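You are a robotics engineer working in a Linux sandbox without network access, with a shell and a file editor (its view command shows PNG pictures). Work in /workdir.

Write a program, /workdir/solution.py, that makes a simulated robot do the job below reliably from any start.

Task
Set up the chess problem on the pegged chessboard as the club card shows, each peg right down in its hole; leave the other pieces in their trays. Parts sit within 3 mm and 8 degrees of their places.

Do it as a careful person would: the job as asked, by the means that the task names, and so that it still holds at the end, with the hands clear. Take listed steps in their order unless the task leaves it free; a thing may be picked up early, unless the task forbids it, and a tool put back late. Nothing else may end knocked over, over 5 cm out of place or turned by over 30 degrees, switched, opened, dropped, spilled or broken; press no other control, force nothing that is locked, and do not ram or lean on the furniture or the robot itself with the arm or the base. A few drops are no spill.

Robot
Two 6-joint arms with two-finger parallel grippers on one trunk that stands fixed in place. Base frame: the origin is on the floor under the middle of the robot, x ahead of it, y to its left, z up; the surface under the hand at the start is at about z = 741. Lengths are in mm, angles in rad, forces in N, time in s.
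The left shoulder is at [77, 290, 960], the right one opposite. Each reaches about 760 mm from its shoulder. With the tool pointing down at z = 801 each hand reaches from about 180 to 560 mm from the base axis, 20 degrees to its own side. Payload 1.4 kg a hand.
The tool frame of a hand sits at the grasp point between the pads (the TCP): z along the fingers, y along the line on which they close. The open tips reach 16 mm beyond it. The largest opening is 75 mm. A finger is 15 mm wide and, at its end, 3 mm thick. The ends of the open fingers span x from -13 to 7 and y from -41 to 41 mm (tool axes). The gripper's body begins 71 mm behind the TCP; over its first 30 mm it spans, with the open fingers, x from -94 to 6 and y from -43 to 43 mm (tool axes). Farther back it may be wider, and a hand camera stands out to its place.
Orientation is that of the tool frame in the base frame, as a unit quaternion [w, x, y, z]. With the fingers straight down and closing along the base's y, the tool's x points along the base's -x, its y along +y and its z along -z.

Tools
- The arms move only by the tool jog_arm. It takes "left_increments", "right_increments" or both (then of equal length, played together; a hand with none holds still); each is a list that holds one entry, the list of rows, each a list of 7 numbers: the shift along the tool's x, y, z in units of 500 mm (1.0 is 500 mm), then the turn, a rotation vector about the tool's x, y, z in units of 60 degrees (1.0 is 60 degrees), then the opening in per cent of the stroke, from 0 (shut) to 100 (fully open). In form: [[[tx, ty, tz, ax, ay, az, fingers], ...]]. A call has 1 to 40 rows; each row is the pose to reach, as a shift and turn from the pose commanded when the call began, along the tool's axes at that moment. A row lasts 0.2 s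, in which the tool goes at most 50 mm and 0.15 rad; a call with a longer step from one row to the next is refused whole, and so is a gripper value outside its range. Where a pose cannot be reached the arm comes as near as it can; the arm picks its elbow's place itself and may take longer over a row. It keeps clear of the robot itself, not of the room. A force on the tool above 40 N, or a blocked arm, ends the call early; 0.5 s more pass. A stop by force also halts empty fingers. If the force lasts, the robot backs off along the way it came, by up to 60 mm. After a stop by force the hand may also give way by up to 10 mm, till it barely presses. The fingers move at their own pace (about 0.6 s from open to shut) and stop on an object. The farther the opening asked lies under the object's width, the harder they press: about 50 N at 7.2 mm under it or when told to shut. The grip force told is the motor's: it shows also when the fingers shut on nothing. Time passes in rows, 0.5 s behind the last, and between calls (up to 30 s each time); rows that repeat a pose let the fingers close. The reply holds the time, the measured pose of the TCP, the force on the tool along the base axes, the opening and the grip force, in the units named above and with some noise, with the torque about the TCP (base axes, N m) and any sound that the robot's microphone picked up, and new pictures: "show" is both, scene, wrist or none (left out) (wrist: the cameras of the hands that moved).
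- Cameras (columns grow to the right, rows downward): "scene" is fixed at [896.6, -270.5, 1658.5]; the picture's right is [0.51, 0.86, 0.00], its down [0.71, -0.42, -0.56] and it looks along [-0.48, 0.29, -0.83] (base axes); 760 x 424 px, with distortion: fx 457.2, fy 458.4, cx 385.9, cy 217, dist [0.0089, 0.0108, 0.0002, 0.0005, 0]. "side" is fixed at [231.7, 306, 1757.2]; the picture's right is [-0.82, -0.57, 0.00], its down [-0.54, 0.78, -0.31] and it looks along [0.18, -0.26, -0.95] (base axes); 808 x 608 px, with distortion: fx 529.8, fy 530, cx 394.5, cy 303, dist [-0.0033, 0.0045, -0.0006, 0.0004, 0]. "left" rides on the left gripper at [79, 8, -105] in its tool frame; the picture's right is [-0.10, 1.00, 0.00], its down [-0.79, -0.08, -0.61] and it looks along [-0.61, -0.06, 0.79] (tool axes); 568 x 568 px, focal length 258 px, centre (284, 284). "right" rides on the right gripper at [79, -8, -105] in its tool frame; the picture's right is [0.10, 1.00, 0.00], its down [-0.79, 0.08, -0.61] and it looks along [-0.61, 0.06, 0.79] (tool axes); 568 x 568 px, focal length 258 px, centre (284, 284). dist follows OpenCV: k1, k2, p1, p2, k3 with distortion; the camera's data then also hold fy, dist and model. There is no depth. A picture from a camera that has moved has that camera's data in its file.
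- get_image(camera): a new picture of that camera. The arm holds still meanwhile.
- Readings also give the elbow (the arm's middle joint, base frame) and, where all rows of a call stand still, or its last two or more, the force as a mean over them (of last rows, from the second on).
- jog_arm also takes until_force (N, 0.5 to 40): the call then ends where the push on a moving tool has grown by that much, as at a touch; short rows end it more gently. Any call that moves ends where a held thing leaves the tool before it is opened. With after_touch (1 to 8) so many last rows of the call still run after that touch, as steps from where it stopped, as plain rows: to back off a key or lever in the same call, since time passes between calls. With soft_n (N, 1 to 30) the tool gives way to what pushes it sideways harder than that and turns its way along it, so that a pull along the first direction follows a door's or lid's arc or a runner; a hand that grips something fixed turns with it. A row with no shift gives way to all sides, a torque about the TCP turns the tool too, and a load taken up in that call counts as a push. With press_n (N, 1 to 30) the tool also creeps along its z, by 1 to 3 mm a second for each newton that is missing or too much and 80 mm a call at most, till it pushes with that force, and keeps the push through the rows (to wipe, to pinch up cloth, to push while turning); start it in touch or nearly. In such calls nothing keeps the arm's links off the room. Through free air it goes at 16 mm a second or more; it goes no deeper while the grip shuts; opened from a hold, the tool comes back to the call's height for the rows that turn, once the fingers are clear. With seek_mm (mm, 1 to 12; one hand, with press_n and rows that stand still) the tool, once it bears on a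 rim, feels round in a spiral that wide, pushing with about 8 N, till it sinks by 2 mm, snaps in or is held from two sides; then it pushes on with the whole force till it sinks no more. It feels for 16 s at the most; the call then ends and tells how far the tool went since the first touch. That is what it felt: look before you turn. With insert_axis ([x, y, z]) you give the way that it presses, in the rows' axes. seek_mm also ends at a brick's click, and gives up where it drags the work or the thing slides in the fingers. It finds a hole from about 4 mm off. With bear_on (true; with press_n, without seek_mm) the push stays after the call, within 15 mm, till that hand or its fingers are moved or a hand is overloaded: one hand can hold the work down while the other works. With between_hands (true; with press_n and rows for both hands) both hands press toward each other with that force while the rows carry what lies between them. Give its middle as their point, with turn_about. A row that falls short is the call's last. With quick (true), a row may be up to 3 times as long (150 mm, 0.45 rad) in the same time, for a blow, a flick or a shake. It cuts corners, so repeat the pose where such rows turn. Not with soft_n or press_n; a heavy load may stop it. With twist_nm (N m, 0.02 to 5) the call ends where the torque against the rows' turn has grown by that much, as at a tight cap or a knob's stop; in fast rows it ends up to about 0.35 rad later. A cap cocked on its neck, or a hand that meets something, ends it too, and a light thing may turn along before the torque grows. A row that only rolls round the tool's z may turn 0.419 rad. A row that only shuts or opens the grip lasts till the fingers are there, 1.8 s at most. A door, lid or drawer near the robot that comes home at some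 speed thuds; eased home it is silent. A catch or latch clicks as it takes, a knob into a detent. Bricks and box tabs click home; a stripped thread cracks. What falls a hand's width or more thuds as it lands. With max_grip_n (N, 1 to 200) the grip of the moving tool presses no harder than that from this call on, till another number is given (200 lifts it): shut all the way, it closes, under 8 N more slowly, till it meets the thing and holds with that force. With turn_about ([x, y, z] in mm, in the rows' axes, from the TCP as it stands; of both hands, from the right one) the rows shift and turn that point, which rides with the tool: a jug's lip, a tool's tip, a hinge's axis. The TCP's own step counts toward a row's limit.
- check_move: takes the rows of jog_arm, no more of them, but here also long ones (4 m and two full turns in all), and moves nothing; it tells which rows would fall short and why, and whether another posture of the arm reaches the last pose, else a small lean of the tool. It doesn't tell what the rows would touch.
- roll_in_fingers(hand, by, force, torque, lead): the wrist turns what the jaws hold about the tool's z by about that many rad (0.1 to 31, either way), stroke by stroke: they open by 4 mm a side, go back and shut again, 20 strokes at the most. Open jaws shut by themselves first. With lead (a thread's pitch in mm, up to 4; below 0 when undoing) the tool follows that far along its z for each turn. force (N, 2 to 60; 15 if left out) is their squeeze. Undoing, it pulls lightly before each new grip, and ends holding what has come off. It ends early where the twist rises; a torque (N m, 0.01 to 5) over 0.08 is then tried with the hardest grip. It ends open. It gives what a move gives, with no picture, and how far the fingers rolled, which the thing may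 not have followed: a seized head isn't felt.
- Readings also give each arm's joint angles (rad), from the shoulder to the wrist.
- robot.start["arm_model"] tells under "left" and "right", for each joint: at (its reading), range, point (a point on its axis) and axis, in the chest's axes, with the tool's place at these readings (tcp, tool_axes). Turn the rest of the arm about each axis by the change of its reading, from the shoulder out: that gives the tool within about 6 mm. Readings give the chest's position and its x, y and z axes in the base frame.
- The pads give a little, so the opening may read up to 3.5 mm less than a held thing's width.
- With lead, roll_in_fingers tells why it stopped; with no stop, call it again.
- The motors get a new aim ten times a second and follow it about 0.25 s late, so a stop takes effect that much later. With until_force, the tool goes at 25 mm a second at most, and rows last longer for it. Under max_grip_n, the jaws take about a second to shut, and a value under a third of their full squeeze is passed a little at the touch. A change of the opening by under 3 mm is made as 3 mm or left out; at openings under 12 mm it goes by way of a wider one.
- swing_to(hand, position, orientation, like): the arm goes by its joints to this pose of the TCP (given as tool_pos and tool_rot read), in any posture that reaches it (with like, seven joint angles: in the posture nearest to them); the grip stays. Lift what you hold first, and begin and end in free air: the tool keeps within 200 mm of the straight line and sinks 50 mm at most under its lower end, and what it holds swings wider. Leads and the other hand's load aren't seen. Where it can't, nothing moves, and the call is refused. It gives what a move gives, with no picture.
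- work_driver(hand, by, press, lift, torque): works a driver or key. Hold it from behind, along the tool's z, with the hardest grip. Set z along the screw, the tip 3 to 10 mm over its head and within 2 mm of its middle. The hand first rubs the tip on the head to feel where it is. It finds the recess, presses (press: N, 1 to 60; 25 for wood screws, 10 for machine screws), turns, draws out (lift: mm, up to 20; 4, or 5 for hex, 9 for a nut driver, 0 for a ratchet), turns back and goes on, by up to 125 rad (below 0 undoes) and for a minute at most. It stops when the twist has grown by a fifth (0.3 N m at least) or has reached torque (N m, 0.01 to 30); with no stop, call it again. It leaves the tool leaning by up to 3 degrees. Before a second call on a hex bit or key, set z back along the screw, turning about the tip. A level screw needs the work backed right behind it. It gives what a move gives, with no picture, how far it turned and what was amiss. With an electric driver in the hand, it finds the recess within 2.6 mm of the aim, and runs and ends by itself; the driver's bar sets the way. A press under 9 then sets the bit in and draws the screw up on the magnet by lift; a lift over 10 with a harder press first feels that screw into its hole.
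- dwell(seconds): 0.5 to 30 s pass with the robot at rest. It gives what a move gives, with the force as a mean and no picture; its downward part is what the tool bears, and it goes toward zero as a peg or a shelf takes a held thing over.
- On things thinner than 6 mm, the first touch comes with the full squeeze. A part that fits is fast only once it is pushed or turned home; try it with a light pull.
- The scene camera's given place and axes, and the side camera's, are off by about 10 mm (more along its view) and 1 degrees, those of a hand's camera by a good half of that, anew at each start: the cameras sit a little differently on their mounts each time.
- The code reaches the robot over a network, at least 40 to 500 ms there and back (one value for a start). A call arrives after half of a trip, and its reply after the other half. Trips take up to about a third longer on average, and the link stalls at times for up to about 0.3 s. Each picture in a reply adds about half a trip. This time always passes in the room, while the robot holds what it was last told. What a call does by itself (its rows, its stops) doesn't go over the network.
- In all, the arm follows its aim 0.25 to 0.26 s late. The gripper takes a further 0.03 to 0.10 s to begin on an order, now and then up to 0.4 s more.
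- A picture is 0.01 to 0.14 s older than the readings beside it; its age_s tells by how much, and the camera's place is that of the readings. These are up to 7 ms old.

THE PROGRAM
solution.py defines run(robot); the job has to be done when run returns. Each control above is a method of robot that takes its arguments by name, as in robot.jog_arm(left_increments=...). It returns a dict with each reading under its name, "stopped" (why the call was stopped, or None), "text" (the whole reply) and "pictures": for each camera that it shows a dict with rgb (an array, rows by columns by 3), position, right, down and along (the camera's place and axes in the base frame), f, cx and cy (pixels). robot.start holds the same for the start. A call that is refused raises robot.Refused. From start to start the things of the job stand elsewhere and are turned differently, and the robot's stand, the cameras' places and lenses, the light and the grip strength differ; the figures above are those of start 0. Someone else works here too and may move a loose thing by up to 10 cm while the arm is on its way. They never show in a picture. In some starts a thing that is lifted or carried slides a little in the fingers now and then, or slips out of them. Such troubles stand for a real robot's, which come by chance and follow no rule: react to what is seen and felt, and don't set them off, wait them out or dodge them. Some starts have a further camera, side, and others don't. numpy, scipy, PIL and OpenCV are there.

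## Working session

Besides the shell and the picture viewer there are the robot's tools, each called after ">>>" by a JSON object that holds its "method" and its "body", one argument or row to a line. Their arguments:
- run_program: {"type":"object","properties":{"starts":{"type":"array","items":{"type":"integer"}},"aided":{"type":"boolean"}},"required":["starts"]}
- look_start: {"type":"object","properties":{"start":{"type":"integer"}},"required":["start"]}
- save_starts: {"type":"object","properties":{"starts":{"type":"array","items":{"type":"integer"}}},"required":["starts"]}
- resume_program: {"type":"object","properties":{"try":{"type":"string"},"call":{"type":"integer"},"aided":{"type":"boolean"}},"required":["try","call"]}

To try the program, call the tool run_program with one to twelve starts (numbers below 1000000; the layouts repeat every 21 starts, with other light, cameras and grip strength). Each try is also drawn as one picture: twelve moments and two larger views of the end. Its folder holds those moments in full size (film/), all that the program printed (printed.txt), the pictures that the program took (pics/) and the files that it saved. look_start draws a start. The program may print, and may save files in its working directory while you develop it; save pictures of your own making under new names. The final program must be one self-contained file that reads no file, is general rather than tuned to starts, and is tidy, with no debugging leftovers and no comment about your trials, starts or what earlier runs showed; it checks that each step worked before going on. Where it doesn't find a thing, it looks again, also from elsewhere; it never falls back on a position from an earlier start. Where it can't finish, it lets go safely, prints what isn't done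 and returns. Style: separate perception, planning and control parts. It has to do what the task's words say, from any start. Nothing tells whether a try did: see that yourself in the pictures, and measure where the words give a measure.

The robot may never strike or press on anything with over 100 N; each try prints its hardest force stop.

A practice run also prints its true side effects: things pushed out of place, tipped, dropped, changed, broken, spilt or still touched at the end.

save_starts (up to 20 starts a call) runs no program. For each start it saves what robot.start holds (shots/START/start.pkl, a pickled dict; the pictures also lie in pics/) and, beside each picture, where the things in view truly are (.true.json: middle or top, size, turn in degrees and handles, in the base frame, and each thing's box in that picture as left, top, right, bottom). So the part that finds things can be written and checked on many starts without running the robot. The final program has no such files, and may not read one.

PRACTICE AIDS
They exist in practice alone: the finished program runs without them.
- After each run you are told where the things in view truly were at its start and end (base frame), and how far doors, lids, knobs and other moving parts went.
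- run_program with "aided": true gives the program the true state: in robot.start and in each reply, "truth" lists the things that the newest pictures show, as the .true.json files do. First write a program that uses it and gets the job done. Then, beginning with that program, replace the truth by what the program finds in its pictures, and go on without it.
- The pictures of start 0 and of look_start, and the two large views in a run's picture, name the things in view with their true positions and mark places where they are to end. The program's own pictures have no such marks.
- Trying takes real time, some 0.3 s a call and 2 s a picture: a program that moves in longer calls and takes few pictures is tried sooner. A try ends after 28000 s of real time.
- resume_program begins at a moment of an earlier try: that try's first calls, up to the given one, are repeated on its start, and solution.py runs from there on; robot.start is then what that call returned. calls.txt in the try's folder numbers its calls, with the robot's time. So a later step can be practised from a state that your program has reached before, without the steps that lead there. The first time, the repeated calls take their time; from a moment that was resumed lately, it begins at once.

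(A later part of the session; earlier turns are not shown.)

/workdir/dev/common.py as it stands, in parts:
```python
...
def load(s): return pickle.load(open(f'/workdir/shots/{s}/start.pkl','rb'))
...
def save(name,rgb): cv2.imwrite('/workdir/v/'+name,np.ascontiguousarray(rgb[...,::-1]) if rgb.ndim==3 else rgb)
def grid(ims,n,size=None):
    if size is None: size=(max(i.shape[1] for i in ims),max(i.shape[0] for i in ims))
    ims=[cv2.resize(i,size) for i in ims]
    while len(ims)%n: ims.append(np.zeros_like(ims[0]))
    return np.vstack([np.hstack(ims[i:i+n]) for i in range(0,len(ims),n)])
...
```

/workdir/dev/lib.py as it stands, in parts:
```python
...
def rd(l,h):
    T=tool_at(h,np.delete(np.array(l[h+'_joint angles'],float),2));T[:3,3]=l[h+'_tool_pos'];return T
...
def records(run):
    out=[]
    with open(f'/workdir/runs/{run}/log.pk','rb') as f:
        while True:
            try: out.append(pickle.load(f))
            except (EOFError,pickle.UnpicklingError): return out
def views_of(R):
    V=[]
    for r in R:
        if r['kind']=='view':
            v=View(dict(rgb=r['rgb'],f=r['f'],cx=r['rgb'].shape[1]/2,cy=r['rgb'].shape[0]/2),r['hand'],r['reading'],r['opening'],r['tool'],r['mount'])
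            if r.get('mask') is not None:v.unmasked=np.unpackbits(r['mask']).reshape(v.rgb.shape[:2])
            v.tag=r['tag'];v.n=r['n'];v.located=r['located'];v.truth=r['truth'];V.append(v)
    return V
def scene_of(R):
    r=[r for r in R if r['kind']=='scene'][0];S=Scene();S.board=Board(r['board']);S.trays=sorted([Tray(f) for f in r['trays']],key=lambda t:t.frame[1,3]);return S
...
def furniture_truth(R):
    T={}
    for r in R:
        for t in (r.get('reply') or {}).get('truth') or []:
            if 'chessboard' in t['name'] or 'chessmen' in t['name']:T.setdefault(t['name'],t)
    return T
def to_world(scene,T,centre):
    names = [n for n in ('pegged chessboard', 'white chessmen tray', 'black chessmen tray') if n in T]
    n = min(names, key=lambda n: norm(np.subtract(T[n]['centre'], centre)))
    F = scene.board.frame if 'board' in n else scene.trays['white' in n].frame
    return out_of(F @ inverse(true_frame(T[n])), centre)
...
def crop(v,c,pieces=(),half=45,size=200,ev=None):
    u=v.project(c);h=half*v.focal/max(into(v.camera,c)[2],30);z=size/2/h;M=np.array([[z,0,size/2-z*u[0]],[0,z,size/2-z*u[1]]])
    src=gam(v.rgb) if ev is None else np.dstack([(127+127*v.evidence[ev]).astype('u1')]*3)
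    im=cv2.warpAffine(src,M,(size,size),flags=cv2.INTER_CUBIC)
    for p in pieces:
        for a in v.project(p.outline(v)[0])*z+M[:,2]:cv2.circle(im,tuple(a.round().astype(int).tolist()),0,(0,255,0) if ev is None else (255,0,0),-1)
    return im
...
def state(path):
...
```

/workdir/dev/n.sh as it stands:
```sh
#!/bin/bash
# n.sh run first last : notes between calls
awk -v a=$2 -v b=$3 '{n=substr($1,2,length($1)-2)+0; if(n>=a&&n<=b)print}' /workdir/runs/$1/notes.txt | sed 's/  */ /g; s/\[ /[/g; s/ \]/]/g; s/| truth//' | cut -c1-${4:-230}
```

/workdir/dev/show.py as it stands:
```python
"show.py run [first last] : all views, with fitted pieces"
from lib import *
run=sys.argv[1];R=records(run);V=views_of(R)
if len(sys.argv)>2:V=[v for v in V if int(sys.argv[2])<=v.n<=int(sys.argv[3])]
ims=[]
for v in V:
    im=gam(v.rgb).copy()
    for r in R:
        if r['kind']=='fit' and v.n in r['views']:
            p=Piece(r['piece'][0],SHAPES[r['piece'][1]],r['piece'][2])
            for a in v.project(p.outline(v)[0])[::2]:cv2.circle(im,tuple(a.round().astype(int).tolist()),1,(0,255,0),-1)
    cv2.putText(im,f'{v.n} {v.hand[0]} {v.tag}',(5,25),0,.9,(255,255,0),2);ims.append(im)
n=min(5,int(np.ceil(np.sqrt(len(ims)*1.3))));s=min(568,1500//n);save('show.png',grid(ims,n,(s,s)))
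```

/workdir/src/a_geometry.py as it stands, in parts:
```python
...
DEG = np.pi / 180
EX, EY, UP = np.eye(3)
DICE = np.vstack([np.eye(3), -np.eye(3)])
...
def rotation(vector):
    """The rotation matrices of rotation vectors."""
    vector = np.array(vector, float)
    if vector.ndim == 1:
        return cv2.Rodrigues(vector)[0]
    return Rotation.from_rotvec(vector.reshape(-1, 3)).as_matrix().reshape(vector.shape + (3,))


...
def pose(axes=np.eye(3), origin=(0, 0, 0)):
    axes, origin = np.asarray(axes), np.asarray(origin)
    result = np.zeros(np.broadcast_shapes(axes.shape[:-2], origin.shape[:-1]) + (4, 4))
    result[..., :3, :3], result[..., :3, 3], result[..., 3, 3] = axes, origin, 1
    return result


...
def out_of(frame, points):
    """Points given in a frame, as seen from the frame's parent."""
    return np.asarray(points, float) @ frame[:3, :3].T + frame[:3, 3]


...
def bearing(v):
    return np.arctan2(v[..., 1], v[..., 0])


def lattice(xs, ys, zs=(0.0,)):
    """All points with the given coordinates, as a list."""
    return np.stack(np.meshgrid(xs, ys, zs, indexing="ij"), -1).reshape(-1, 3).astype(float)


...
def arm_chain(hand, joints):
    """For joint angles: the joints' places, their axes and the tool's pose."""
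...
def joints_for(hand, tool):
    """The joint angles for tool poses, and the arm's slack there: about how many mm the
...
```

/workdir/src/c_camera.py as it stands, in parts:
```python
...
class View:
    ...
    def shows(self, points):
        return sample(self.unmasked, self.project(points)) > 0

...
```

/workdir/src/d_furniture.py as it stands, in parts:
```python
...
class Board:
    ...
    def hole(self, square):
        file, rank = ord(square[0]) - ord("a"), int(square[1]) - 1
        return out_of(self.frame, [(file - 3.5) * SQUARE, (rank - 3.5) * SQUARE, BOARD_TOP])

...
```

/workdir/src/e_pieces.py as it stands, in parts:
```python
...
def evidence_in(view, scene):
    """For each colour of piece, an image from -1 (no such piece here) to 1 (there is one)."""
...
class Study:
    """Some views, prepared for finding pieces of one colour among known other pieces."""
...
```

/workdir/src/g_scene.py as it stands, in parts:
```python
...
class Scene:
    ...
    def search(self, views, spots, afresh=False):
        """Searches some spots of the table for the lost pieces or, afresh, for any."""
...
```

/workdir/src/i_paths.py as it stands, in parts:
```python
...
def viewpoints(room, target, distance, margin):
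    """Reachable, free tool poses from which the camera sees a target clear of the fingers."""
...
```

```bash
cd /workdir/dev && export OMP_NUM_THREADS=1 OPENBLAS_NUM_THREADS=1 && cat > ev.py <<'E'
"ev.py run colour kind first last [half] : crops with evidence round the true place"
from lib import *
run,col,kind=sys.argv[1:4];R=records(run);S=scene_of(R);T=furniture_truth(R);half=float(sys.argv[6]) if len(sys.argv)>6 else 50
V=[v for v in views_of(R) if int(sys.argv[4])<=v.n<=int(sys.argv[5])]
c=[to_world(S,T,t['centre']) for v in V for t in v.truth if t['name']==f'{col} pegged {kind}'][0];print(c)
V=[v for v in V if v.shows(c+9*DICE).any()][:8];print([(v.n,v.located) for v in V])
for v in V:evidence_in(v,S)
save('ev.png',grid([crop(v,c,half=half,size=190) for v in V]+[crop(v,c,half=half,size=190,ev=col) for v in V],len(V)))
E
python ev.py 015_start14 white queen 24 39; cp ../v/ev.png ../v/ev1.png;  python ev.py 015_start14 white rook 595 615 90; python -c "
import cv2,numpy as np
a,b=cv2.imread('../v/ev1.png'),cv2.imread('../v/ev.png');w=max(a.shape[1],b.shape[1]);p=lambda i:np.pad(i,((0,0),(0,w-i.shape[1]),(0,0)));cv2.imwrite('../v/ev.png',np.vstack([p(a),p(b)]))"
```

```text
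[586.09 419.68 755.  ]
[(25, True), (27, True), (29, True), (31, True), (33, True), (35, True), (37, True), (39, True)]
[429.37 409.77 771.  ]
[(595, True), (597, True), (599, True), (603, True), (607, True), (609, True), (611, True), (613, True)]
```

View /workdir/v/ev.png

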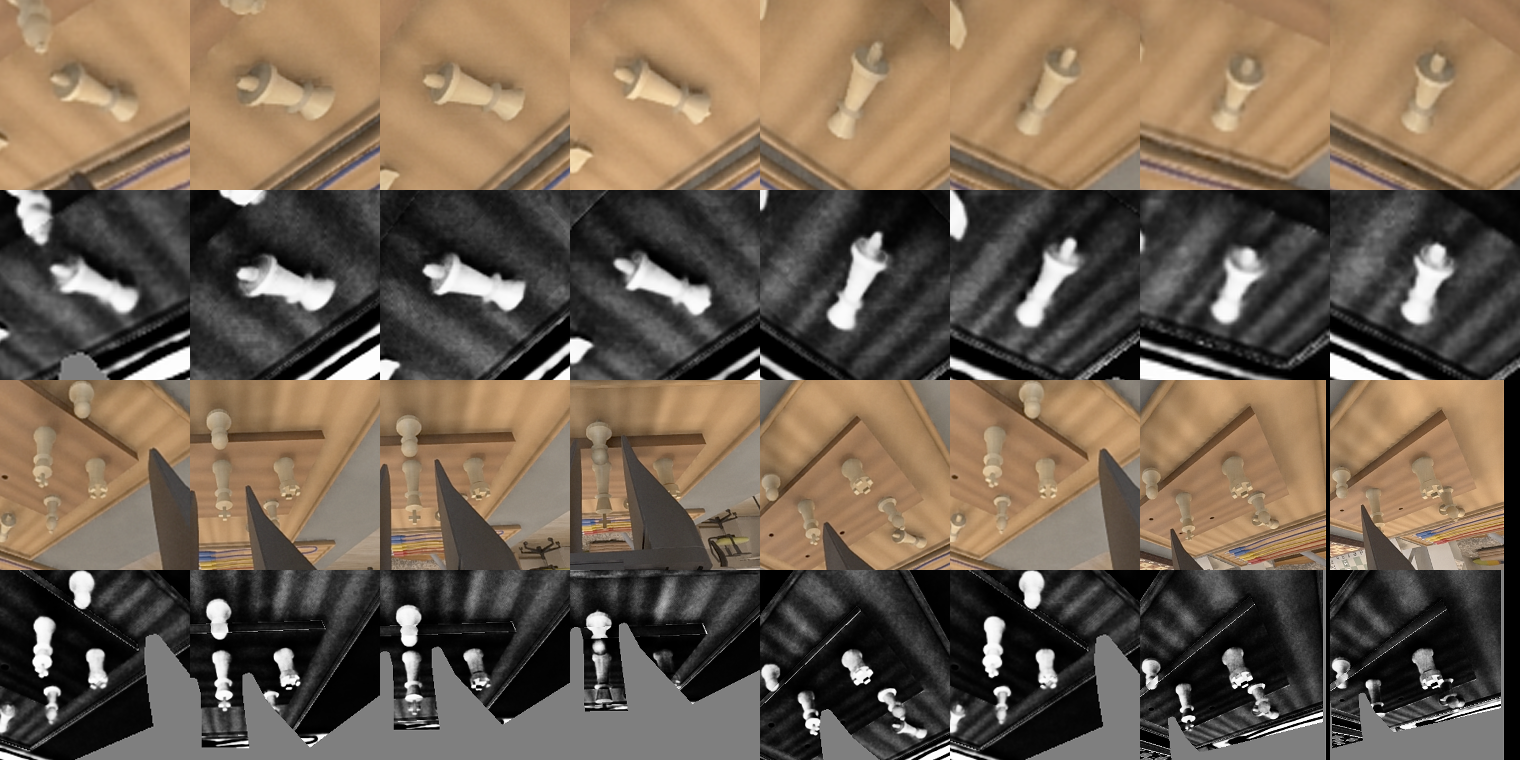

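```bash
cd /workdir/dev && export OMP_NUM_THREADS=1 OPENBLAS_NUM_THREADS=1 && cat > q5.py <<'E'
from lib import *
R=records('015_start14');S=scene_of(R);V=[v for v in views_of(R) if 24<=v.n<=39]
f=Study.best_at
def g(s,seed,sh):
    t=time.time();r=f(s,seed,sh);print(s.colour,seed,r,'%.1f'%(time.time()-t));return r
Study.best_at=g
S.search(V,out_of(S.trays[1].frame, lattice(np.arange(-215, 216, 3), np.arange(-230, 165, 3))),True)
E
python q5.py; ./n.sh 015_start1 295 420
```

```text
white [428.91 405.87 781.  ] white rook 1.7
white [496.92 417.88 766.  ] white bishop 1.1
white [436.37 349.36 781.  ] white king 1.1
white [383.23 339.32 775.  ] white pawn 0.7
white [649.45 477.36 781.  ] None 1.3
white [647.88 489.26 781.  ] None 1.1
white [587.44 351.16 754.  ] white knight 1.2
white [651.81 459.52 781.  ] None 1.3
white [671.05 313.78 769.  ] None 1.3
[296] held 0.70/0.78 open 15.8 pivot [0.4 0.9 11.7] gamma 97 out 10 dtip [0.4 -5.1 -0.9] tilt 98  d[-0.9 0.8 -1.2] tilt 97 @296
[302] laid white knight [336. 88.7 749.5] tilt 99 head -90  d[-2.2 0.4 1.5] tilt 97 @302
[302] ADVANCE h6 2 cpu 120
[306] PLAN H white knight [338.3 88.5 748.5] tilt 98 head -91  d[0.1 0.2 0.5] tilt 97 @306 risk 3.0 left s 35 open 37 [338.1 73.2 758.4] tilt -38 head -91 roll -0 skew -0 pad [-3.2 0. 12.] to [609.4 -82.3 777.4]
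[308] aim 0.84 shift [0. 0.1 0.] togo [-3.6 2.4 -53.2] lead [-1.1 1. 0.5]
[310] locate l aim False [0. 0. 0. 0. 0. 0.]
[310] aim 0.82 shift [0.2 0.4 -0.] togo [1. -0.4 -27.7] lead [-0.3 0.3 -2.]
[316] aim 0.79 shift [0.5 1.3 -0.2] togo [0.4 0.1 -2.4] lead [1.3 -1.3 -6.2]
[320] aim 0.76 shift [0.9 2.2 -0.7] togo [-0.1 0.1 -2.7] lead [0.6 -2.4 -12.4]
[324] aim 0.70 shift [0.9 3. -1.1] togo [0. 0.3 -3.1] lead [1. -2.9 -19.6]
[324] SETBACK the fingers don't get down to the white knight
[324] RECOVER the fingers don't get down to the white knight
[325] ADVANCE h6 3 cpu 130
[330] PLAN H white knight [338.4 88.5 748.5] tilt 98 head -91  d[0.2 0.2 0.5] tilt 97 @330 risk 3.6 left s 35 open 37 [338.2 73.2 758.5] tilt -38 head -91 roll -0 skew -0 pad [-3.2 -0. 12.] to [609.4 -82.3 777.4]
[332] aim 0.82 shift [-0. 0. -0.] togo [0.5 -0.1 -54.5] lead [0.3 -0.5 0.2]
[334] locate l aim False [0. 0. 0. 0. 0. 0.]
[334] aim 0.82 shift [0.2 0.4 -0.2] togo [0.9 -0.3 -27.6] lead [1. -1.2 -2.2]
[340] aim 0.77 shift [0.6 1.5 -0.4] togo [-0.3 0.7 -1.] lead [0.8 -1.5 -4.2]
[342] aim 0.76 shift [0.7 1.7 -0.4] togo [-0.2 0.8 -0.9] lead [0.8 -1. -4.9]
[346] held 0.79/0.79 open 15.8 pivot [-2.6 1.1 12.3] gamma 58 out 11 dtip [-0.5 -5.8 0.8] tilt 96  d[-0.1 -0.1 0.8] tilt 95 @346
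[348] locate l set False [0. 0. 0. 0. 0. 0.]
[348] held 0.64/0.64 open 15.8 pivot [-2.3 1. 12.] gamma 57 out 11 dtip [0.1 0.3 0.2] tilt 3 tip [-0.5 2.3 34.6]  d[-1.4 0.5 0.] tilt 3 @348
[352] held 0.73/0.74 open 15.8 pivot [-2.4 1.1 11.8] gamma 57 out 11 dtip [-0.4 -0.1 0.2] tilt 3 tip [2.6 -1.8 13.8]  d[-1.2 -0.2 0.2] tilt 4 @352
[353] over [601.5 -81.7 809.9] tilt 52 head -36 roll 11
[360] held 0.70/0.69 open 15.8 pivot [-2.5 1.1 12.1] gamma 57 out 11 dtip [-0.1 0.1 0.2] tilt 4 tip [0.6 -0.9 3.2]  d[-0.9 -0.5 -0.4] tilt 5 @360
[364] held 0.72/0.72 open 15.8 pivot [-3. 1. 13.1] gamma 58 out 11 dtip [-0.1 0.1 0.5] tilt 5 tip [-0.1 0.2 -6.9]  d[-0.2 -0.8 -0.6] tilt 5 @364
[364] stand up
[373] held 0.71/0.72 open 16.1 pivot [-2.4 0.8 11.6] gamma 51 out 10 dtip [0. 0.7 -0.5] tilt 2 tip [-0.1 0.6 -5.5]  d[-0.8 -0.6 -0.1] tilt 0 @373
[377] locate l set False [0. 0. 0. 0. 0. 0.]
[378] seated 0.70 white knight [609.4 -82.3 777.4] tilt 0 head 0  d[-0. -0. 0.4] tilt 0 @378
[378] ADVANCE d5 1 cpu 150
[384] PLAN H white queen [480.4 209.9 756.7] tilt 97 head 109  d[1.5 0. -0.3] tilt 97 @384 risk 2.8 left s 53.5 open 41 [472.1 235.6 765.6] tilt 28 head -87 roll 2 skew -15 pad [2.3 -0. 12.] to [577.9 37.3 783.1]
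[386] aim 0.78 shift [0. -0.2 0.1] togo [1.4 0.5 -58.5] lead [-0.7 -0.9 -0.3]
[388] aim 0.79 shift [-0. -0.4 0.3] togo [1.7 -0.4 -29.4] lead [0.6 -0.7 -1.2]
[392] aim 0.78 shift [0. -0.1 0.3] togo [-0.5 0.3 0.2] lead [0.1 -1.4 -1.6]
[396] held 0.63/0.59 open 14.9 pivot [2.1 -0.3 11.5] gamma -69 out 6 dtip [-0.3 -6.1 -1.6] tilt 97  d[0.6 -0.7 0.1] tilt 97 @396
[398] held 0.73/0.74 open 14.9 pivot [2.2 -0.1 11.3] gamma -69 out 7 dtip [0.2 -0.6 -0.1] tilt 17 tip [-0.6 1. 34.2]  d[0.3 0.2 -1.] tilt 17 @398
[399] SETBACK the other camera has no sight of the hole
[399] RECOVER the other camera has no sight of the hole
[406] laid white queen [337.8 -50.2 750.6] tilt 91 head 120  d[2.8 1.6 0.6] tilt 92 @406
[406] ADVANCE d5 2 cpu 161
[411] PLAN H white queen [333.9 -52.3 750.4] tilt 92 head 119  d[-1.1 -0.5 0.4] tilt 92 @411 risk 1.7 right s 53.5 open 34 [320.9 -28.8 759.7] tilt -32 head 119 roll -0 skew -0 pad [-2.6 0. 10.5] to [577.9 37.3 783.1]
[413] aim 0.83 shift [0.1 0.1 -0.1] togo [0.2 -2.2 -55.6] lead [-0.4 -1.8 -0.3]
[415] locate r aim False [0. 0. 0. 0. 0. 0.]
[415] aim 0.80 shift [0.5 -0.3 -0.5] togo [1.7 -0.1 -27.7] lead [0.9 -1.4 -2.1]
[419] locate r aim False [0. 0. 0. 0. 0. 0.]
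[419] aim 0.76 shift [1.3 -1.1 -0.8] togo [0.6 -0.3 -0.6] lead [0.7 -0.7 -1.2]
```

```bash
cd /workdir/dev && export OMP_NUM_THREADS=1 OPENBLAS_NUM_THREADS=1 && ./n.sh 015_start1 500 630; python show.py 015_start1 396 399; cat > cl.py <<'E'
"cl.py run first last: calls"
from lib import *
R=records(sys.argv[1])
for r in R:
    if r['kind']=='call' and int(sys.argv[2])<=r['call']<=int(sys.argv[3]) and r['name']=='jog_arm':
        h=[k for k in r['kw'] if 'incr' in k][0].split('_')[0];rows=np.array(r['kw'][h+'_increments'][0]);T=rd(r['reply'],h);q=r['reply']
        print(r['call'],h[0],len(rows),'cmd',(T[:3,:3]@rows[-1,:3]*500).round(1),'at',T[:3,3],f"t{-np.arcsin(T[2,0])/DEG:.0f} h{bearing(-T[:3,0])/DEG:.0f}",'F',np.round(q[h+'_contact_force']),'w',q[h+'_grip_width'],q['stopped'] or '')
E
python cl.py 015_start1 396 400
```

```text
[500] seated 0.73 white pawn [489. -53.8 772.7] tilt 0 head 0  d[-0. 0. -0.3] tilt 0 @500
[500] ADVANCE g1 1 cpu 183
[505] PLAN H white king [387.6 282.5 756.7] tilt 86 head -177  d[-0. -0.1 -0.3] tilt 86 @505 risk 1.6 left s 54 open 32 [361.3 280.9 763.8] tilt 46 head 3 roll 0 skew -0 pad [-0.7 0. 9.] to [459. -54.2 787.5]
[507] aim 0.75 shift [1.6 1.5 0.9] togo [0.3 0.4 -51.6] lead [1. -0.2 0.5]
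[509] aim 0.79 shift [1.6 0.9 1.6] togo [-0.6 -0.6 -25.1] lead [0.4 0.5 -0.5]
[514] locate l aim False [0. 0. 0. 0. 0. 0.]
[514] aim 0.79 shift [1.2 1.9 1.3] togo [-1.5 1. -0.4] lead [-0.3 0.4 -0.9]
[516] locate l aim False [0. 0. 0. 0. 0. 0.]
[516] aim 0.78 shift [0.9 2.8 1.5] togo [-0.4 0.9 0.3] lead [-0.3 0.2 -0.7]
[520] held 0.83/0.84 open 13.6 pivot [-2.3 0. 9.3] gamma -37 out 3 dtip [0.6 -3.1 2.] tilt 84  d[2.6 0.6 -0.4] tilt 86 @520
[522] held 0.77/0.76 open 13.6 pivot [-3. 0.2 10.2] gamma -37 out 3 dtip [-0.7 0.3 0.9] tilt 1 tip [-0.8 -0.5 32.1]  d[0.1 0. 0.6] tilt 3 @522
[526] held 0.76/0.76 open 13.6 pivot [-3.6 0.3 11.1] gamma -37 out 3 dtip [-0.7 -0.2 0.9] tilt 1 tip [-0.3 0.3 13.7]  d[0.1 0.9 -0.8] tilt 2 @526
[527] over [454.9 -56. 833.9] tilt -37 head -147 roll 3
[530] held 0.79/0.78 open 13.6 pivot [-3.5 0.4 11.] gamma -37 out 4 dtip [0.1 -0.1 -0.1] tilt 0 tip [1.3 1.3 4.]  d[0.3 -0. -0.5] tilt 2 @530
[537] held 0.75/0.76 open 13.6 pivot [-3.2 0.3 10.6] gamma -37 out 3 dtip [0.4 0.1 -0.4] tilt 0 tip [0.6 -0.7 2.7]  d[-0.5 0.1 0.2] tilt 2 @537
[543] held 0.65/0.69 open 13.6 pivot [-3.2 -0.4 10.8] gamma -49 out 2 dtip [-8. 0.7 -7.1] tilt 6 tip [-0. -2.5 -0.]  d[-0.7 0.3 0.3] tilt 6 @543
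[543] ENTER FAILED
[551] held 0.73/0.73 open 13.6 pivot [-3. -0.1 10.4] gamma -45 out 2 dtip [2.7 0.4 2.3] tilt 5 tip [-0.4 -1.9 0.1]  d[-0.1 -0. 0.4] tilt 5 @551
[558] held 0.72/0.72 open 13.6 pivot [-2.8 -0.9 11.1] gamma -43 out -0 dtip [1.6 1.3 2.1] tilt 6 tip [2.5 0.5 2.7]  d[-0.3 -0.2 0.] tilt 5 @558
[563] held 0.70/0.69 open 13.6 pivot [-2.8 -0.6 11.5] gamma -43 out 0 dtip [-0.3 -0.2 0.2] tilt 6 tip [1.2 1.9 1.6]  d[-0.2 -0.1 -1.] tilt 4 @563
[569] held 0.70/0.73 open 13.6 pivot [-2.9 -0.3 10.8] gamma -49 out 2 dtip [-3.7 -1.9 -4.6] tilt 6 tip [1.5 1.6 -0.1]  d[-0.7 0. 0.2] tilt 6 @569
[569] ENTER FAILED
[577] held 0.69/0.71 open 13.6 pivot [-2.7 -0.5 10.6] gamma -43 out 4 dtip [4.2 -1.3 3.8] tilt 2 tip [1.2 1.9 -0.1]  d[-0.8 0.3 -0.6] tilt 2 @577
[584] held 0.71/0.68 open 13.6 pivot [-2.7 -0.5 10.8] gamma -40 out 5 dtip [1.7 -1.3 1.6] tilt 2 tip [0.6 0.5 1.8]  d[-1. 0.2 -0.7] tilt 2 @584
[590] held 0.59/0.59 open 13.3 pivot [-8.4 -1.2 14.2] gamma -37 out 6 dtip [-3.2 -1.9 5.3] tilt 5 tip [9.4 4.6 -6.8]  d[1.4 1.1 -6.5] tilt 7 @590
[590] ENTER FAILED
[598] held 0.60/0.81 open 13.3 pivot [-2.5 -0.1 10.8] gamma -38 out 7 dtip [5.1 0. -4.3] tilt 4 tip [-0.7 -1.6 8.3]  d[-0.8 0.3 -0.3] tilt 2 @598
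[602] held 0.75/0.73 open 13.3 pivot [-2.5 -0.2 10.9] gamma -38 out 8 dtip [0. -0.2 0.1] tilt 4 tip [-0.1 -0.9 3.3]  d[-0.1 0.9 -0.2] tilt 2 @602
[607] held 0.70/0.71 open 13.3 pivot [-2.2 -0.3 10.4] gamma -42 out 10 dtip [-2.3 -2.3 -3.1] tilt 6 tip [-1. 1.1 -9.3]  d[-0.2 0.5 0.] tilt 6 @607
[607] stand up
[617] held 0.68/0.67 open 13.6 pivot [-1.8 -0.6 10.5] gamma -38 out 5 dtip [0.7 -1. 0.4] tilt 2 tip [-1. 0.4 -6.3]  d[-0.7 0.5 0.2] tilt 2 @617
[622] seated 0.82 white king [459. -54.2 787.5] tilt 0 head 0  d[-0. 0. -0.5] tilt 0 @622
397 l 16 cmd [  10.  -147.8 -175. ] at [577.5  48.7 863.1] t-51 h-129 F [-4.  4.  1.] w 14.9 
399 l 5 cmd [ -0.3  -1.  -19.3] at [577.3  46.5 844.9] t-52 h-128 F [-4.  4.  2.] w 14.9 
400 l 7 cmd [ 0.1  0.1 25. ] at [576.6  46.5 865.7] t-52 h-128 F [-0.  0. -1.] w 14.9 
```

```bash
cd /workdir/dev && export OMP_NUM_THREADS=1 OPENBLAS_NUM_THREADS=1 && python cl.py 015_start1 527 607; python show.py 015_start1 536 590
```

```text
527 l 3 cmd [-0.4  0.2 -7.8] at [449.9 -49.6 843.5] t-37 h-146 F [-1.  3.  0.] w 13.6 
528 l 2 cmd [-0.   0.2 -2.6] at [449.9 -49.4 841.3] t-37 h-146 F [0. 1. 1.] w 13.6 
531 l 2 cmd [-1.2 -1.1 -0.9] at [448.6 -50.  840.3] t-37 h-146 F [-1.  2.  1.] w 13.6 
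532 l 2 cmd [-0.  -0.9  0. ] at [448.1 -50.5 840.2] t-37 h-146 F [-2.  4.  1.] w 13.6 
533 l 2 cmd [ 0.6 -0.4 -0. ] at [449.  -51.7 839.9] t-37 h-146 F [-1.  4.  1.] w 13.6 
534 l 2 cmd [-0.3  0.8  0. ] at [449.5 -50.8 839.9] t-37 h-146 F [-0. -0.  0.] w 13.6 
535 l 2 cmd [-0.7  0.   0. ] at [449.5 -50.8 839.9] t-37 h-146 F [ 1. -1. -0.] w 13.6 
538 l 6 cmd [-0.2  0.4 -9.2] at [450.2 -50.  836.3] t-38 h-146 F [-1.  3.  4.] w 13.6 
539 l 4 cmd [-0.9 -0.5 -5.7] at [451.3 -49.6 835.4] t-39 h-145 F [-0.  1.  5.] w 13.6 
540 l 4 cmd [-2.2 -0.9 -5. ] at [451.1 -49.7 834.1] t-40 h-145 F [1. 1. 7.] w 13.6 
541 l 4 cmd [-2.7 -1.1 -4. ] at [450.3 -50.2 833.4] t-42 h-145 F [-2.  4.  8.] w 13.6 
544 l 3 cmd [-0.4 -0.1  5. ] at [450.2 -50.1 834.4] t-41 h-144 F [ 2. -2.  4.] w 13.6 
545 l 3 cmd [-0.1  2.2  2.1] at [449.  -50.1 835.3] t-40 h-144 F [ 1. -3.  3.] w 13.6 
546 l 3 cmd [1.9 2.8 1.5] at [450.5 -48.  835.3] t-40 h-144 F [ 1. -4.  3.] w 13.6 
547 l 2 cmd [0.9 1.3 1.4] at [450.9 -47.4 835.3] t-40 h-144 F [ 2. -4.  2.] w 13.6 
548 l 2 cmd [0.8 1.2 1.4] at [450.6 -46.5 835.6] t-40 h-144 F [ 0. -2.  2.] w 13.6 
549 l 2 cmd [1.2 0.5 1.2] at [451.3 -46.1 835.6] t-39 h-144 F [-0. -0.  2.] w 13.6 
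552 l 3 cmd [0.3 1.7 2.6] at [450.2 -44.8 833.6] t-38 h-145 F [ 1. -3. -1.] w 13.6 
553 l 3 cmd [2.7 0.3 4.7] at [451.1 -44.4 835.2] t-38 h-145 F [ 0.  0. -2.] w 13.6 
554 l 3 cmd [2.9 0.  3.4] at [452.8 -42.9 839.3] t-37 h-145 F [-1.  1. -1.] w 13.6 
555 l 2 cmd [ 1.8 -1.7  0. ] at [454.9 -45.  842.7] t-37 h-145 F [-2.  3.  0.] w 13.6 
556 l 3 cmd [-0.2  0.6 -3.3] at [454.6 -44.2 839.2] t-37 h-145 F [-0. -1.  1.] w 13.6 
559 l 2 cmd [-2.3 -0.5 -0. ] at [452.5 -43.7 837.5] t-37 h-146 F [-1. -1. -0.] w 13.6 
560 l 2 cmd [-0.3 -1.5  1.7] at [452.4 -45.8 839.7] t-37 h-146 F [-1.  3. -0.] w 13.6 
561 l 2 cmd [-0.3  0.6  0. ] at [452.2 -45.  839.2] t-37 h-146 F [ 1. -2.  0.] w 13.6 
564 l 6 cmd [-0.5 -0.9 -7.9] at [451.6 -45.2 836.1] t-38 h-146 F [-0.  1.  3.] w 13.6 
565 l 4 cmd [-0.3 -1.1 -4.9] at [453.8 -44.9 835. ] t-39 h-146 F [-2.  4.  4.] w 13.6 
566 l 4 cmd [-2.2 -1.6 -4.2] at [453.5 -45.9 834. ] t-40 h-145 F [-1.  2.  6.] w 13.6 
567 l 4 cmd [-2.7 -1.5 -3.5] at [452.7 -46.9 833.6] t-41 h-145 F [-0.  2.  6.] w 13.6 
570 l 3 cmd [-0.3 -0.2  5.1] at [452.4 -47.2 834.6] t-41 h-145 F [1. 3. 4.] w 13.6 
571 l 2 cmd [-0.9 -1.3  1.8] at [451.4 -48.3 835. ] t-41 h-145 F [0. 2. 3.] w 13.6 
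572 l 2 cmd [ 0.5 -0.   1.6] at [450.6 -49.2 835.3] t-40 h-145 F [-0.  2.  2.] w 13.6 
573 l 2 cmd [1.6 0.9 1.5] at [451.4 -48.9 835.6] t-40 h-145 F [ 0. -2.  2.] w 13.6 
574 l 2 cmd [1.2 0.7 1.2] at [451.9 -48.1 835.7] t-40 h-145 F [-1. -0.  3.] w 13.6 
575 l 2 cmd [ 0.9 -0.   1.1] at [452.  -48.  835.9] t-40 h-145 F [ 0. -0.  1.] w 13.6 
578 l 3 cmd [-1.2 -1.7  2.7] at [451.  -49.5 836.4] t-39 h-145 F [-1.  0.  1.] w 13.6 
579 l 2 cmd [ 0.5 -0.3  2.4] at [449.2 -50.9 836. ] t-38 h-146 F [ 1. -2. -0.] w 13.6 
580 l 3 cmd [3.2 1.4 3. ] at [450.9 -49.8 837.3] t-38 h-146 F [ 1. -2. -1.] w 13.6 
581 l 3 cmd [2.2 0.7 1.9] at [453.4 -49.4 839.4] t-38 h-145 F [-1. -0. -2.] w 13.6 
582 l 2 cmd [-0.   0.6  0. ] at [453.4 -49.4 839.4] t-38 h-145 F [-1.  1. -1.] w 13.6 
585 l 6 cmd [-0.2 -0.2 -8.3] at [454.7 -49.1 836.1] t-38 h-145 F [-1. -1.  3.] w 13.6 
586 l 4 cmd [-0.8 -0.5 -5. ] at [455.1 -49.8 835.2] t-39 h-145 F [-1.  0.  5.] w 13.3 
587 l 4 cmd [-1.6 -0.3 -4.4] at [456.1 -50.1 834.1] t-40 h-145 F [ 1. -1.  5.] w 13.3 
588 l 4 cmd [-2.8 -0.4 -3.7] at [454.9 -50.7 833.5] t-40 h-145 F [0. 0. 6.] w 13.3 
591 l 5 cmd [-0.5 -0.  11.8] at [453.2 -51.4 836.1] t-39 h-144 F [ 2. -4.  1.] w 13.3 
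592 l 5 cmd [-5.5 -2.7  6.7] at [443.9 -52.5 837.1] t-38 h-146 F [ 0.  1. -1.] w 13.3 
593 l 4 cmd [ 5.2 -2.   6.2] at [447.8 -55.2 845.4] t-38 h-145 F [-2.  3. -0.] w 13.3 
594 l 2 cmd [ 1.7  1.3 -1.1] at [449.1 -53.6 845.3] t-38 h-145 F [ 0. -1. -0.] w 13.3 
595 l 2 cmd [ 0.7  0.  -1. ] at [450.1 -53.2 844.5] t-38 h-145 F [-2.  4.  1.] w 13.3 
596 l 2 cmd [ 0.  -0.7 -0. ] at [450.3 -54.2 844.7] t-38 h-145 F [-2.  4.  0.] w 13.3 
599 l 3 cmd [ 0.7  1.4 -4.8] at [450.3 -52.9 839.8] t-38 h-145 F [-0.  0.  2.] w 13.3 
600 l 2 cmd [ 0.7 -0.3  0. ] at [451.4 -53.5 839.8] t-38 h-145 F [-2.  4.  0.] w 13.3 
603 l 6 cmd [ 0.3  0.5 -9.8] at [453.1 -52.3 835.3] t-38 h-145 F [-1.  0.  4.] w 13.3 
604 l 4 cmd [-1.1 -0.6 -5.5] at [454.4 -53.7 834. ] t-39 h-145 F [1. 0. 5.] w 13.3 
605 l 4 cmd [-2.5 -0.  -4.6] at [451.8 -53.8 825.6] t-39 h-145 F [ 1. -3.  4.] w 13.3 
```

View /workdir/v/show.png

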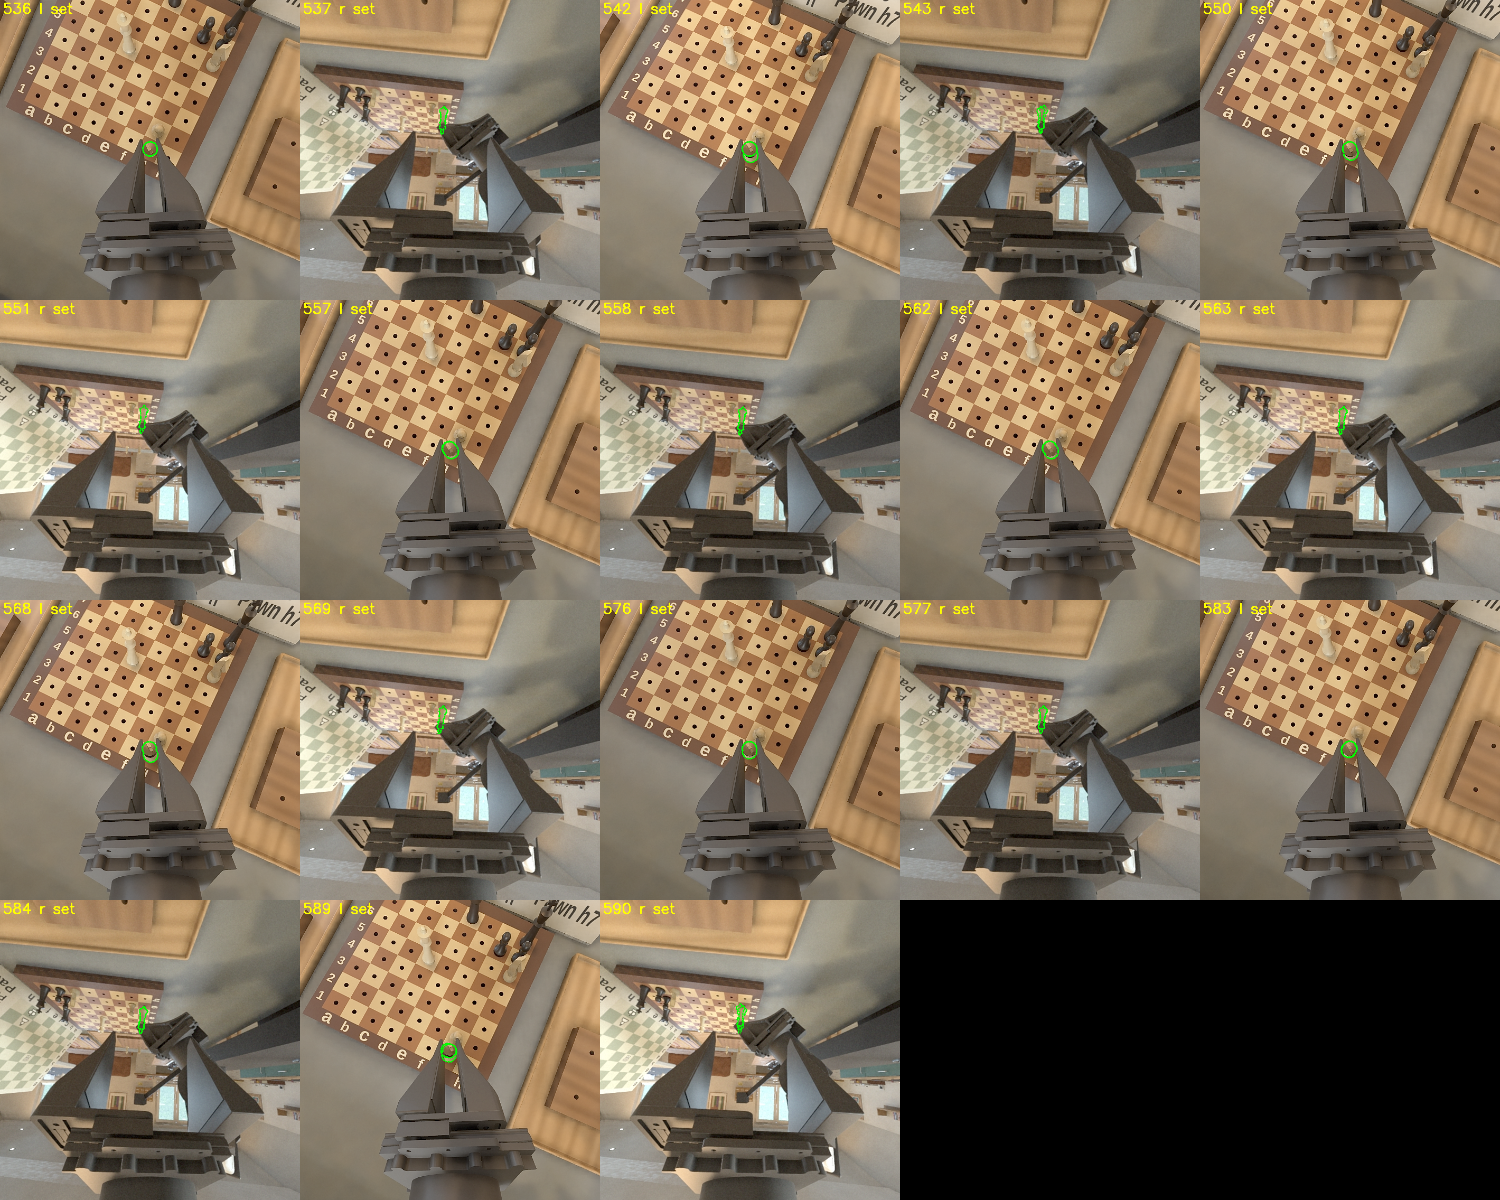

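```bash
cd /workdir/dev && export OMP_NUM_THREADS=1 OPENBLAS_NUM_THREADS=1 && cat > fr.py <<'E'
from lib import *
def series(run,h):
    R=records(run);st=sorted(glob.glob(f'/workdir/runs/{run}/state_*.pk'),key=lambda f:int(f.split('_')[-1][:-3]))[0];st=pickle.load(open(st,'rb'));C=st['arms'][h]['command'];out=[]
    for r in R:
        if r['kind']=='call' and r['call']>st['n'] and h+'_increments' in r['kw']:
            row=np.array(r['kw'][h+'_increments'][0][-1]);C=C@pose(rotation(row[3:6]*60*DEG),row[:3]*500)
            T=rd(r['reply'],h);out.append((r['call'],joints_for(h,C)[0],joints_for(h,T)[0],C,T))
    return [np.array(x) for x in zip(*out)]
if __name__=='__main__':
    n,c,q,_,_=series(sys.argv[1],sys.argv[2])
    for k in range(1,len(n)):
        if int(sys.argv[3])<=n[k]<=int(sys.argv[4]):print(n[k],' | '.join('%6.1f %6.1f %5.1f'%(1e3*(c[k,j]-c[k-1,j]),1e3*(q[k,j]-q[k-1,j]),1e3*(c[k,j]-q[k,j])) for j in range(6)))
E
python fr.py 015_start1 left 521 538; python fr.py 015_start1 left 593 603;python fr.py 015_start1 right 108 135
```

```text
521  916.4  911.1   0.6 |  869.6  850.3  13.0 | -1723.5 -1703.3 -19.9 | 1554.1 1545.2  16.0 |  534.0  518.4   8.9 | -1742.8 -1739.0  -5.3
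523    1.1   -0.1   1.8 |   31.8   35.9   8.9 |   14.3    5.4 -10.9 |  -39.7  -30.4   6.7 |    7.9    5.0  11.8 |  -12.5  -20.2   2.3
527    1.9    4.4  -0.6 |   14.6   21.5   2.0 |    7.3   -2.0  -1.6 |  -22.0  -15.2  -0.0 |    6.0   13.0   4.8 |   25.7   27.4   0.6
528   -0.3   -0.2  -0.7 |    3.1    4.2   1.0 |    4.9    1.0   2.3 |   -8.3   -3.3  -5.0 |   -0.0   -0.0   4.8 |   -0.3   -0.3   0.6
531    3.2    2.8  -0.3 |    3.8    0.5   4.2 |   -3.5    3.0  -4.2 |    2.1   -1.7  -1.2 |    0.4   -0.0   5.3 |    4.0    0.8   3.8
532    1.0    1.4  -0.7 |    3.6    1.5   6.3 |   -7.0   -2.6  -8.5 |    4.1    2.1   0.7 |    0.1    0.2   5.2 |    1.2    3.8   1.3
533   -0.6   -0.3  -1.0 |    2.8    3.2   5.8 |   -5.3   -4.6  -9.3 |    2.1   -3.3   6.2 |   -0.1   -0.3   5.4 |   -0.7   -2.8   3.3
534   -0.4   -1.8   0.4 |   -4.1    0.6   1.1 |    8.0   -1.5   0.2 |   -4.2    3.0  -1.0 |   -0.1    0.0   5.3 |   -0.5    0.3   2.6
535    1.2    0.0   1.5 |   -1.4    0.0  -0.4 |    2.7    0.0   2.9 |   -0.4    0.0  -1.4 |    0.1    0.0   5.5 |    1.5    0.0   4.0
538    0.2    1.5   0.1 |   13.0    9.3   3.4 |   13.4    6.7   9.7 |  -26.3  -15.3 -12.4 |    0.0   16.9 -11.4 |    0.2    1.4   2.8
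593   -6.9   -4.0  -1.5 |    9.5    0.6   3.3 |  -44.1  -36.0  -5.9 |   29.4   24.1   5.8 |   -0.8   -1.9 -10.6 |   -8.5    1.2  -4.0
594   -4.3   -4.3  -1.5 |   -0.4   -1.8   4.6 |    5.6    2.8  -3.1 |   -8.3   -1.2  -1.4 |   -0.5   -2.0  -9.0 |   -5.3   -4.4  -5.0
595   -1.2   -2.1  -0.6 |    3.1    4.6   3.1 |   -1.8   -5.6   0.7 |   -2.2    2.7  -6.3 |   -0.1    0.1  -9.3 |   -1.5   -1.8  -4.7
596    0.7    0.7  -0.6 |    2.9    1.9   4.1 |   -5.5   -4.3  -0.6 |    3.2    0.2  -3.2 |    0.1   -0.0  -9.2 |    0.9   -0.3  -3.5
599   -2.7   -1.4  -1.9 |    2.9    2.9   4.0 |   14.5   14.8  -0.9 |  -19.3  -18.0  -4.6 |   -0.3   -0.0  -9.5 |   -3.3   -0.5  -6.3
600   -0.9   -1.2  -1.6 |    2.9    6.3   0.7 |   -5.7  -12.2   5.6 |    2.1    6.6  -9.0 |   -0.1    0.1  -9.7 |   -1.1   -0.9  -6.4
603   -0.5   -0.8  -1.3 |   14.4    6.3   8.8 |   13.3   16.4   2.5 |  -28.0  -29.3  -7.7 |   -0.1   15.9 -25.6 |   -0.7   -3.1  -4.0
109   -1.6   -1.7  -0.6 |   20.7   18.0   2.7 |   33.8   32.9   2.5 |  -82.3  -70.0  -8.1 |    3.0    2.3  -2.6 |    4.0    7.2   0.4
110   -0.8   -0.5  -0.9 |   10.1   10.0   2.7 |   -9.1   -7.6   1.0 |   -0.9   -0.4  -8.7 |   -0.7   -0.5  -2.8 |   -0.4   -0.3   0.2
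111   -0.4    0.0  -1.3 |    2.4    0.0   5.1 |   -4.8    0.0  -3.7 |    2.4    0.0  -6.2 |   -0.4    0.0  -3.2 |   -0.2    0.0   0.1
112   -0.4   -0.4  -1.3 |    2.4    5.8   1.7 |   -4.8   -6.0  -2.5 |    2.5    2.3  -6.0 |   -0.4   -0.3  -3.2 |   -0.2   -0.2   0.0
113   -0.1    0.4  -1.9 |   -3.2   -0.4  -1.1 |   -2.1   -1.2  -3.5 |    5.3   -1.5   0.7 |   -0.1    0.4  -3.7 |   -0.1    0.2  -0.2
116    0.3    1.7  -3.3 |   14.6    6.7   6.7 |    3.4    2.0  -2.0 |  -18.0  -10.8  -6.5 |    0.3    3.5  -7.0 |    0.2    0.8  -0.9
117   -0.7   -2.6  -1.4 |    7.6   10.9   3.5 |    3.9   -0.0   1.9 |  -11.4   -7.7 -10.2 |   -0.6   -3.4  -4.2 |   -0.3   -0.7  -0.5
120    0.0   -0.3  -1.1 |    0.0    0.4   3.1 |    0.0    3.5  -1.6 |    0.0   -5.8  -4.3 |    0.0   -2.2  -1.9 |    0.0    1.9  -2.3
121   -1.4   -1.4  -1.2 |  -18.0   -9.9  -5.0 |   21.2   16.7   2.9 |   -3.1   -3.7  -3.7 |   -1.3   -2.2  -1.0 |   -0.7   -0.7  -2.4
122    0.0    0.6  -1.8 |   -7.0   -6.9  -5.2 |   -0.5    2.0   0.4 |    7.5    0.8   3.0 |    0.0    0.5  -1.5 |    0.0   -1.7  -0.6
123   -1.6   -1.7  -1.6 |  -16.6  -19.6  -2.2 |   33.6   36.6  -2.6 |  -16.9  -18.2   4.3 |   -1.4    2.1  -5.0 |   -0.7    1.1  -2.5
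124    0.0    0.3  -1.9 |    8.2    2.7   3.4 |    0.6   -2.6   0.6 |   -8.8    2.0  -6.5 |    0.0   -1.5  -3.5 |    0.0   -0.8  -1.7
125   -0.4   -0.7  -1.7 |    6.1    2.9   6.6 |   -0.0    5.0  -4.5 |   -6.0   -8.9  -3.7 |   -0.4   -0.6  -3.2 |   -0.2   -0.3  -1.5
128    0.5   -0.3  -0.9 |   10.9   10.2   7.3 |   -3.2   -0.2  -7.5 |   -7.8  -11.1  -0.4 |    0.4    1.5  -4.3 |    0.2    0.8  -2.1
129    0.0    0.5  -1.4 |    0.0   -0.8   8.1 |    0.0   -0.8  -6.6 |    0.0    1.7  -2.1 |    0.0   -1.3  -3.0 |    0.0   -0.7  -1.4
130   -0.0   -0.8  -0.6 |  -90.1  -77.8  -4.2 |  -15.3  -23.3   1.4 |  105.4  101.0   2.3 |   -0.0    1.1  -4.1 |   -0.0    0.6  -2.0
134    1.2    1.4  -0.7 |  -29.9  -28.0  -6.1 |  -12.9  -13.6   2.1 |   43.0   42.7   2.6 |    5.8   -0.6   2.3 |    0.7   -0.3  -1.0
135 -391.5 -391.5  -0.8 | -208.3 -210.8  -3.5 |  -75.8  -76.7   3.0 | 1286.7 1289.4  -0.1 |  303.8  298.2   7.9 |  878.8  871.3   6.4
```

```bash
cd /workdir/dev && export OMP_NUM_THREADS=1 OPENBLAS_NUM_THREADS=1 && cat > q6.py <<'E'
from lib import *
c,st=state('015_start1/state_378');S=c.scene;R=records('015_start1')
r=[r for r in R if r['kind']=='call' and r['call']==399][0];c.arms['left'].reading=rd(r['reply'],'left')
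print(arm_chain('left',joints_for('left',c.arms['left'].reading)[0])[0].round())
room=c.room('right');target=S.board.hole('d5')+15*UP
for d in (190,230,280,340,400):
    print(d,[len(viewpoints(room,target,d,m)) for m in (-1e3,0,15,30,45)])
E
python q6.py
```

```text
[[  60.  300.  960.]
 [  75.  287.  960.]
 [ 257.  123. 1058.]
 [ 435.  -37.  980.]
 [ 451.  -52.  909.]
 [ 451.  -52.  909.]]
190 [23, 0, 0, 0, 0]
230 [28, 0, 0, 0, 0]
280 [31, 0, 0, 0, 0]
340 [31, 3, 3, 1, 0]
400 [32, 12, 9, 6, 4]
```

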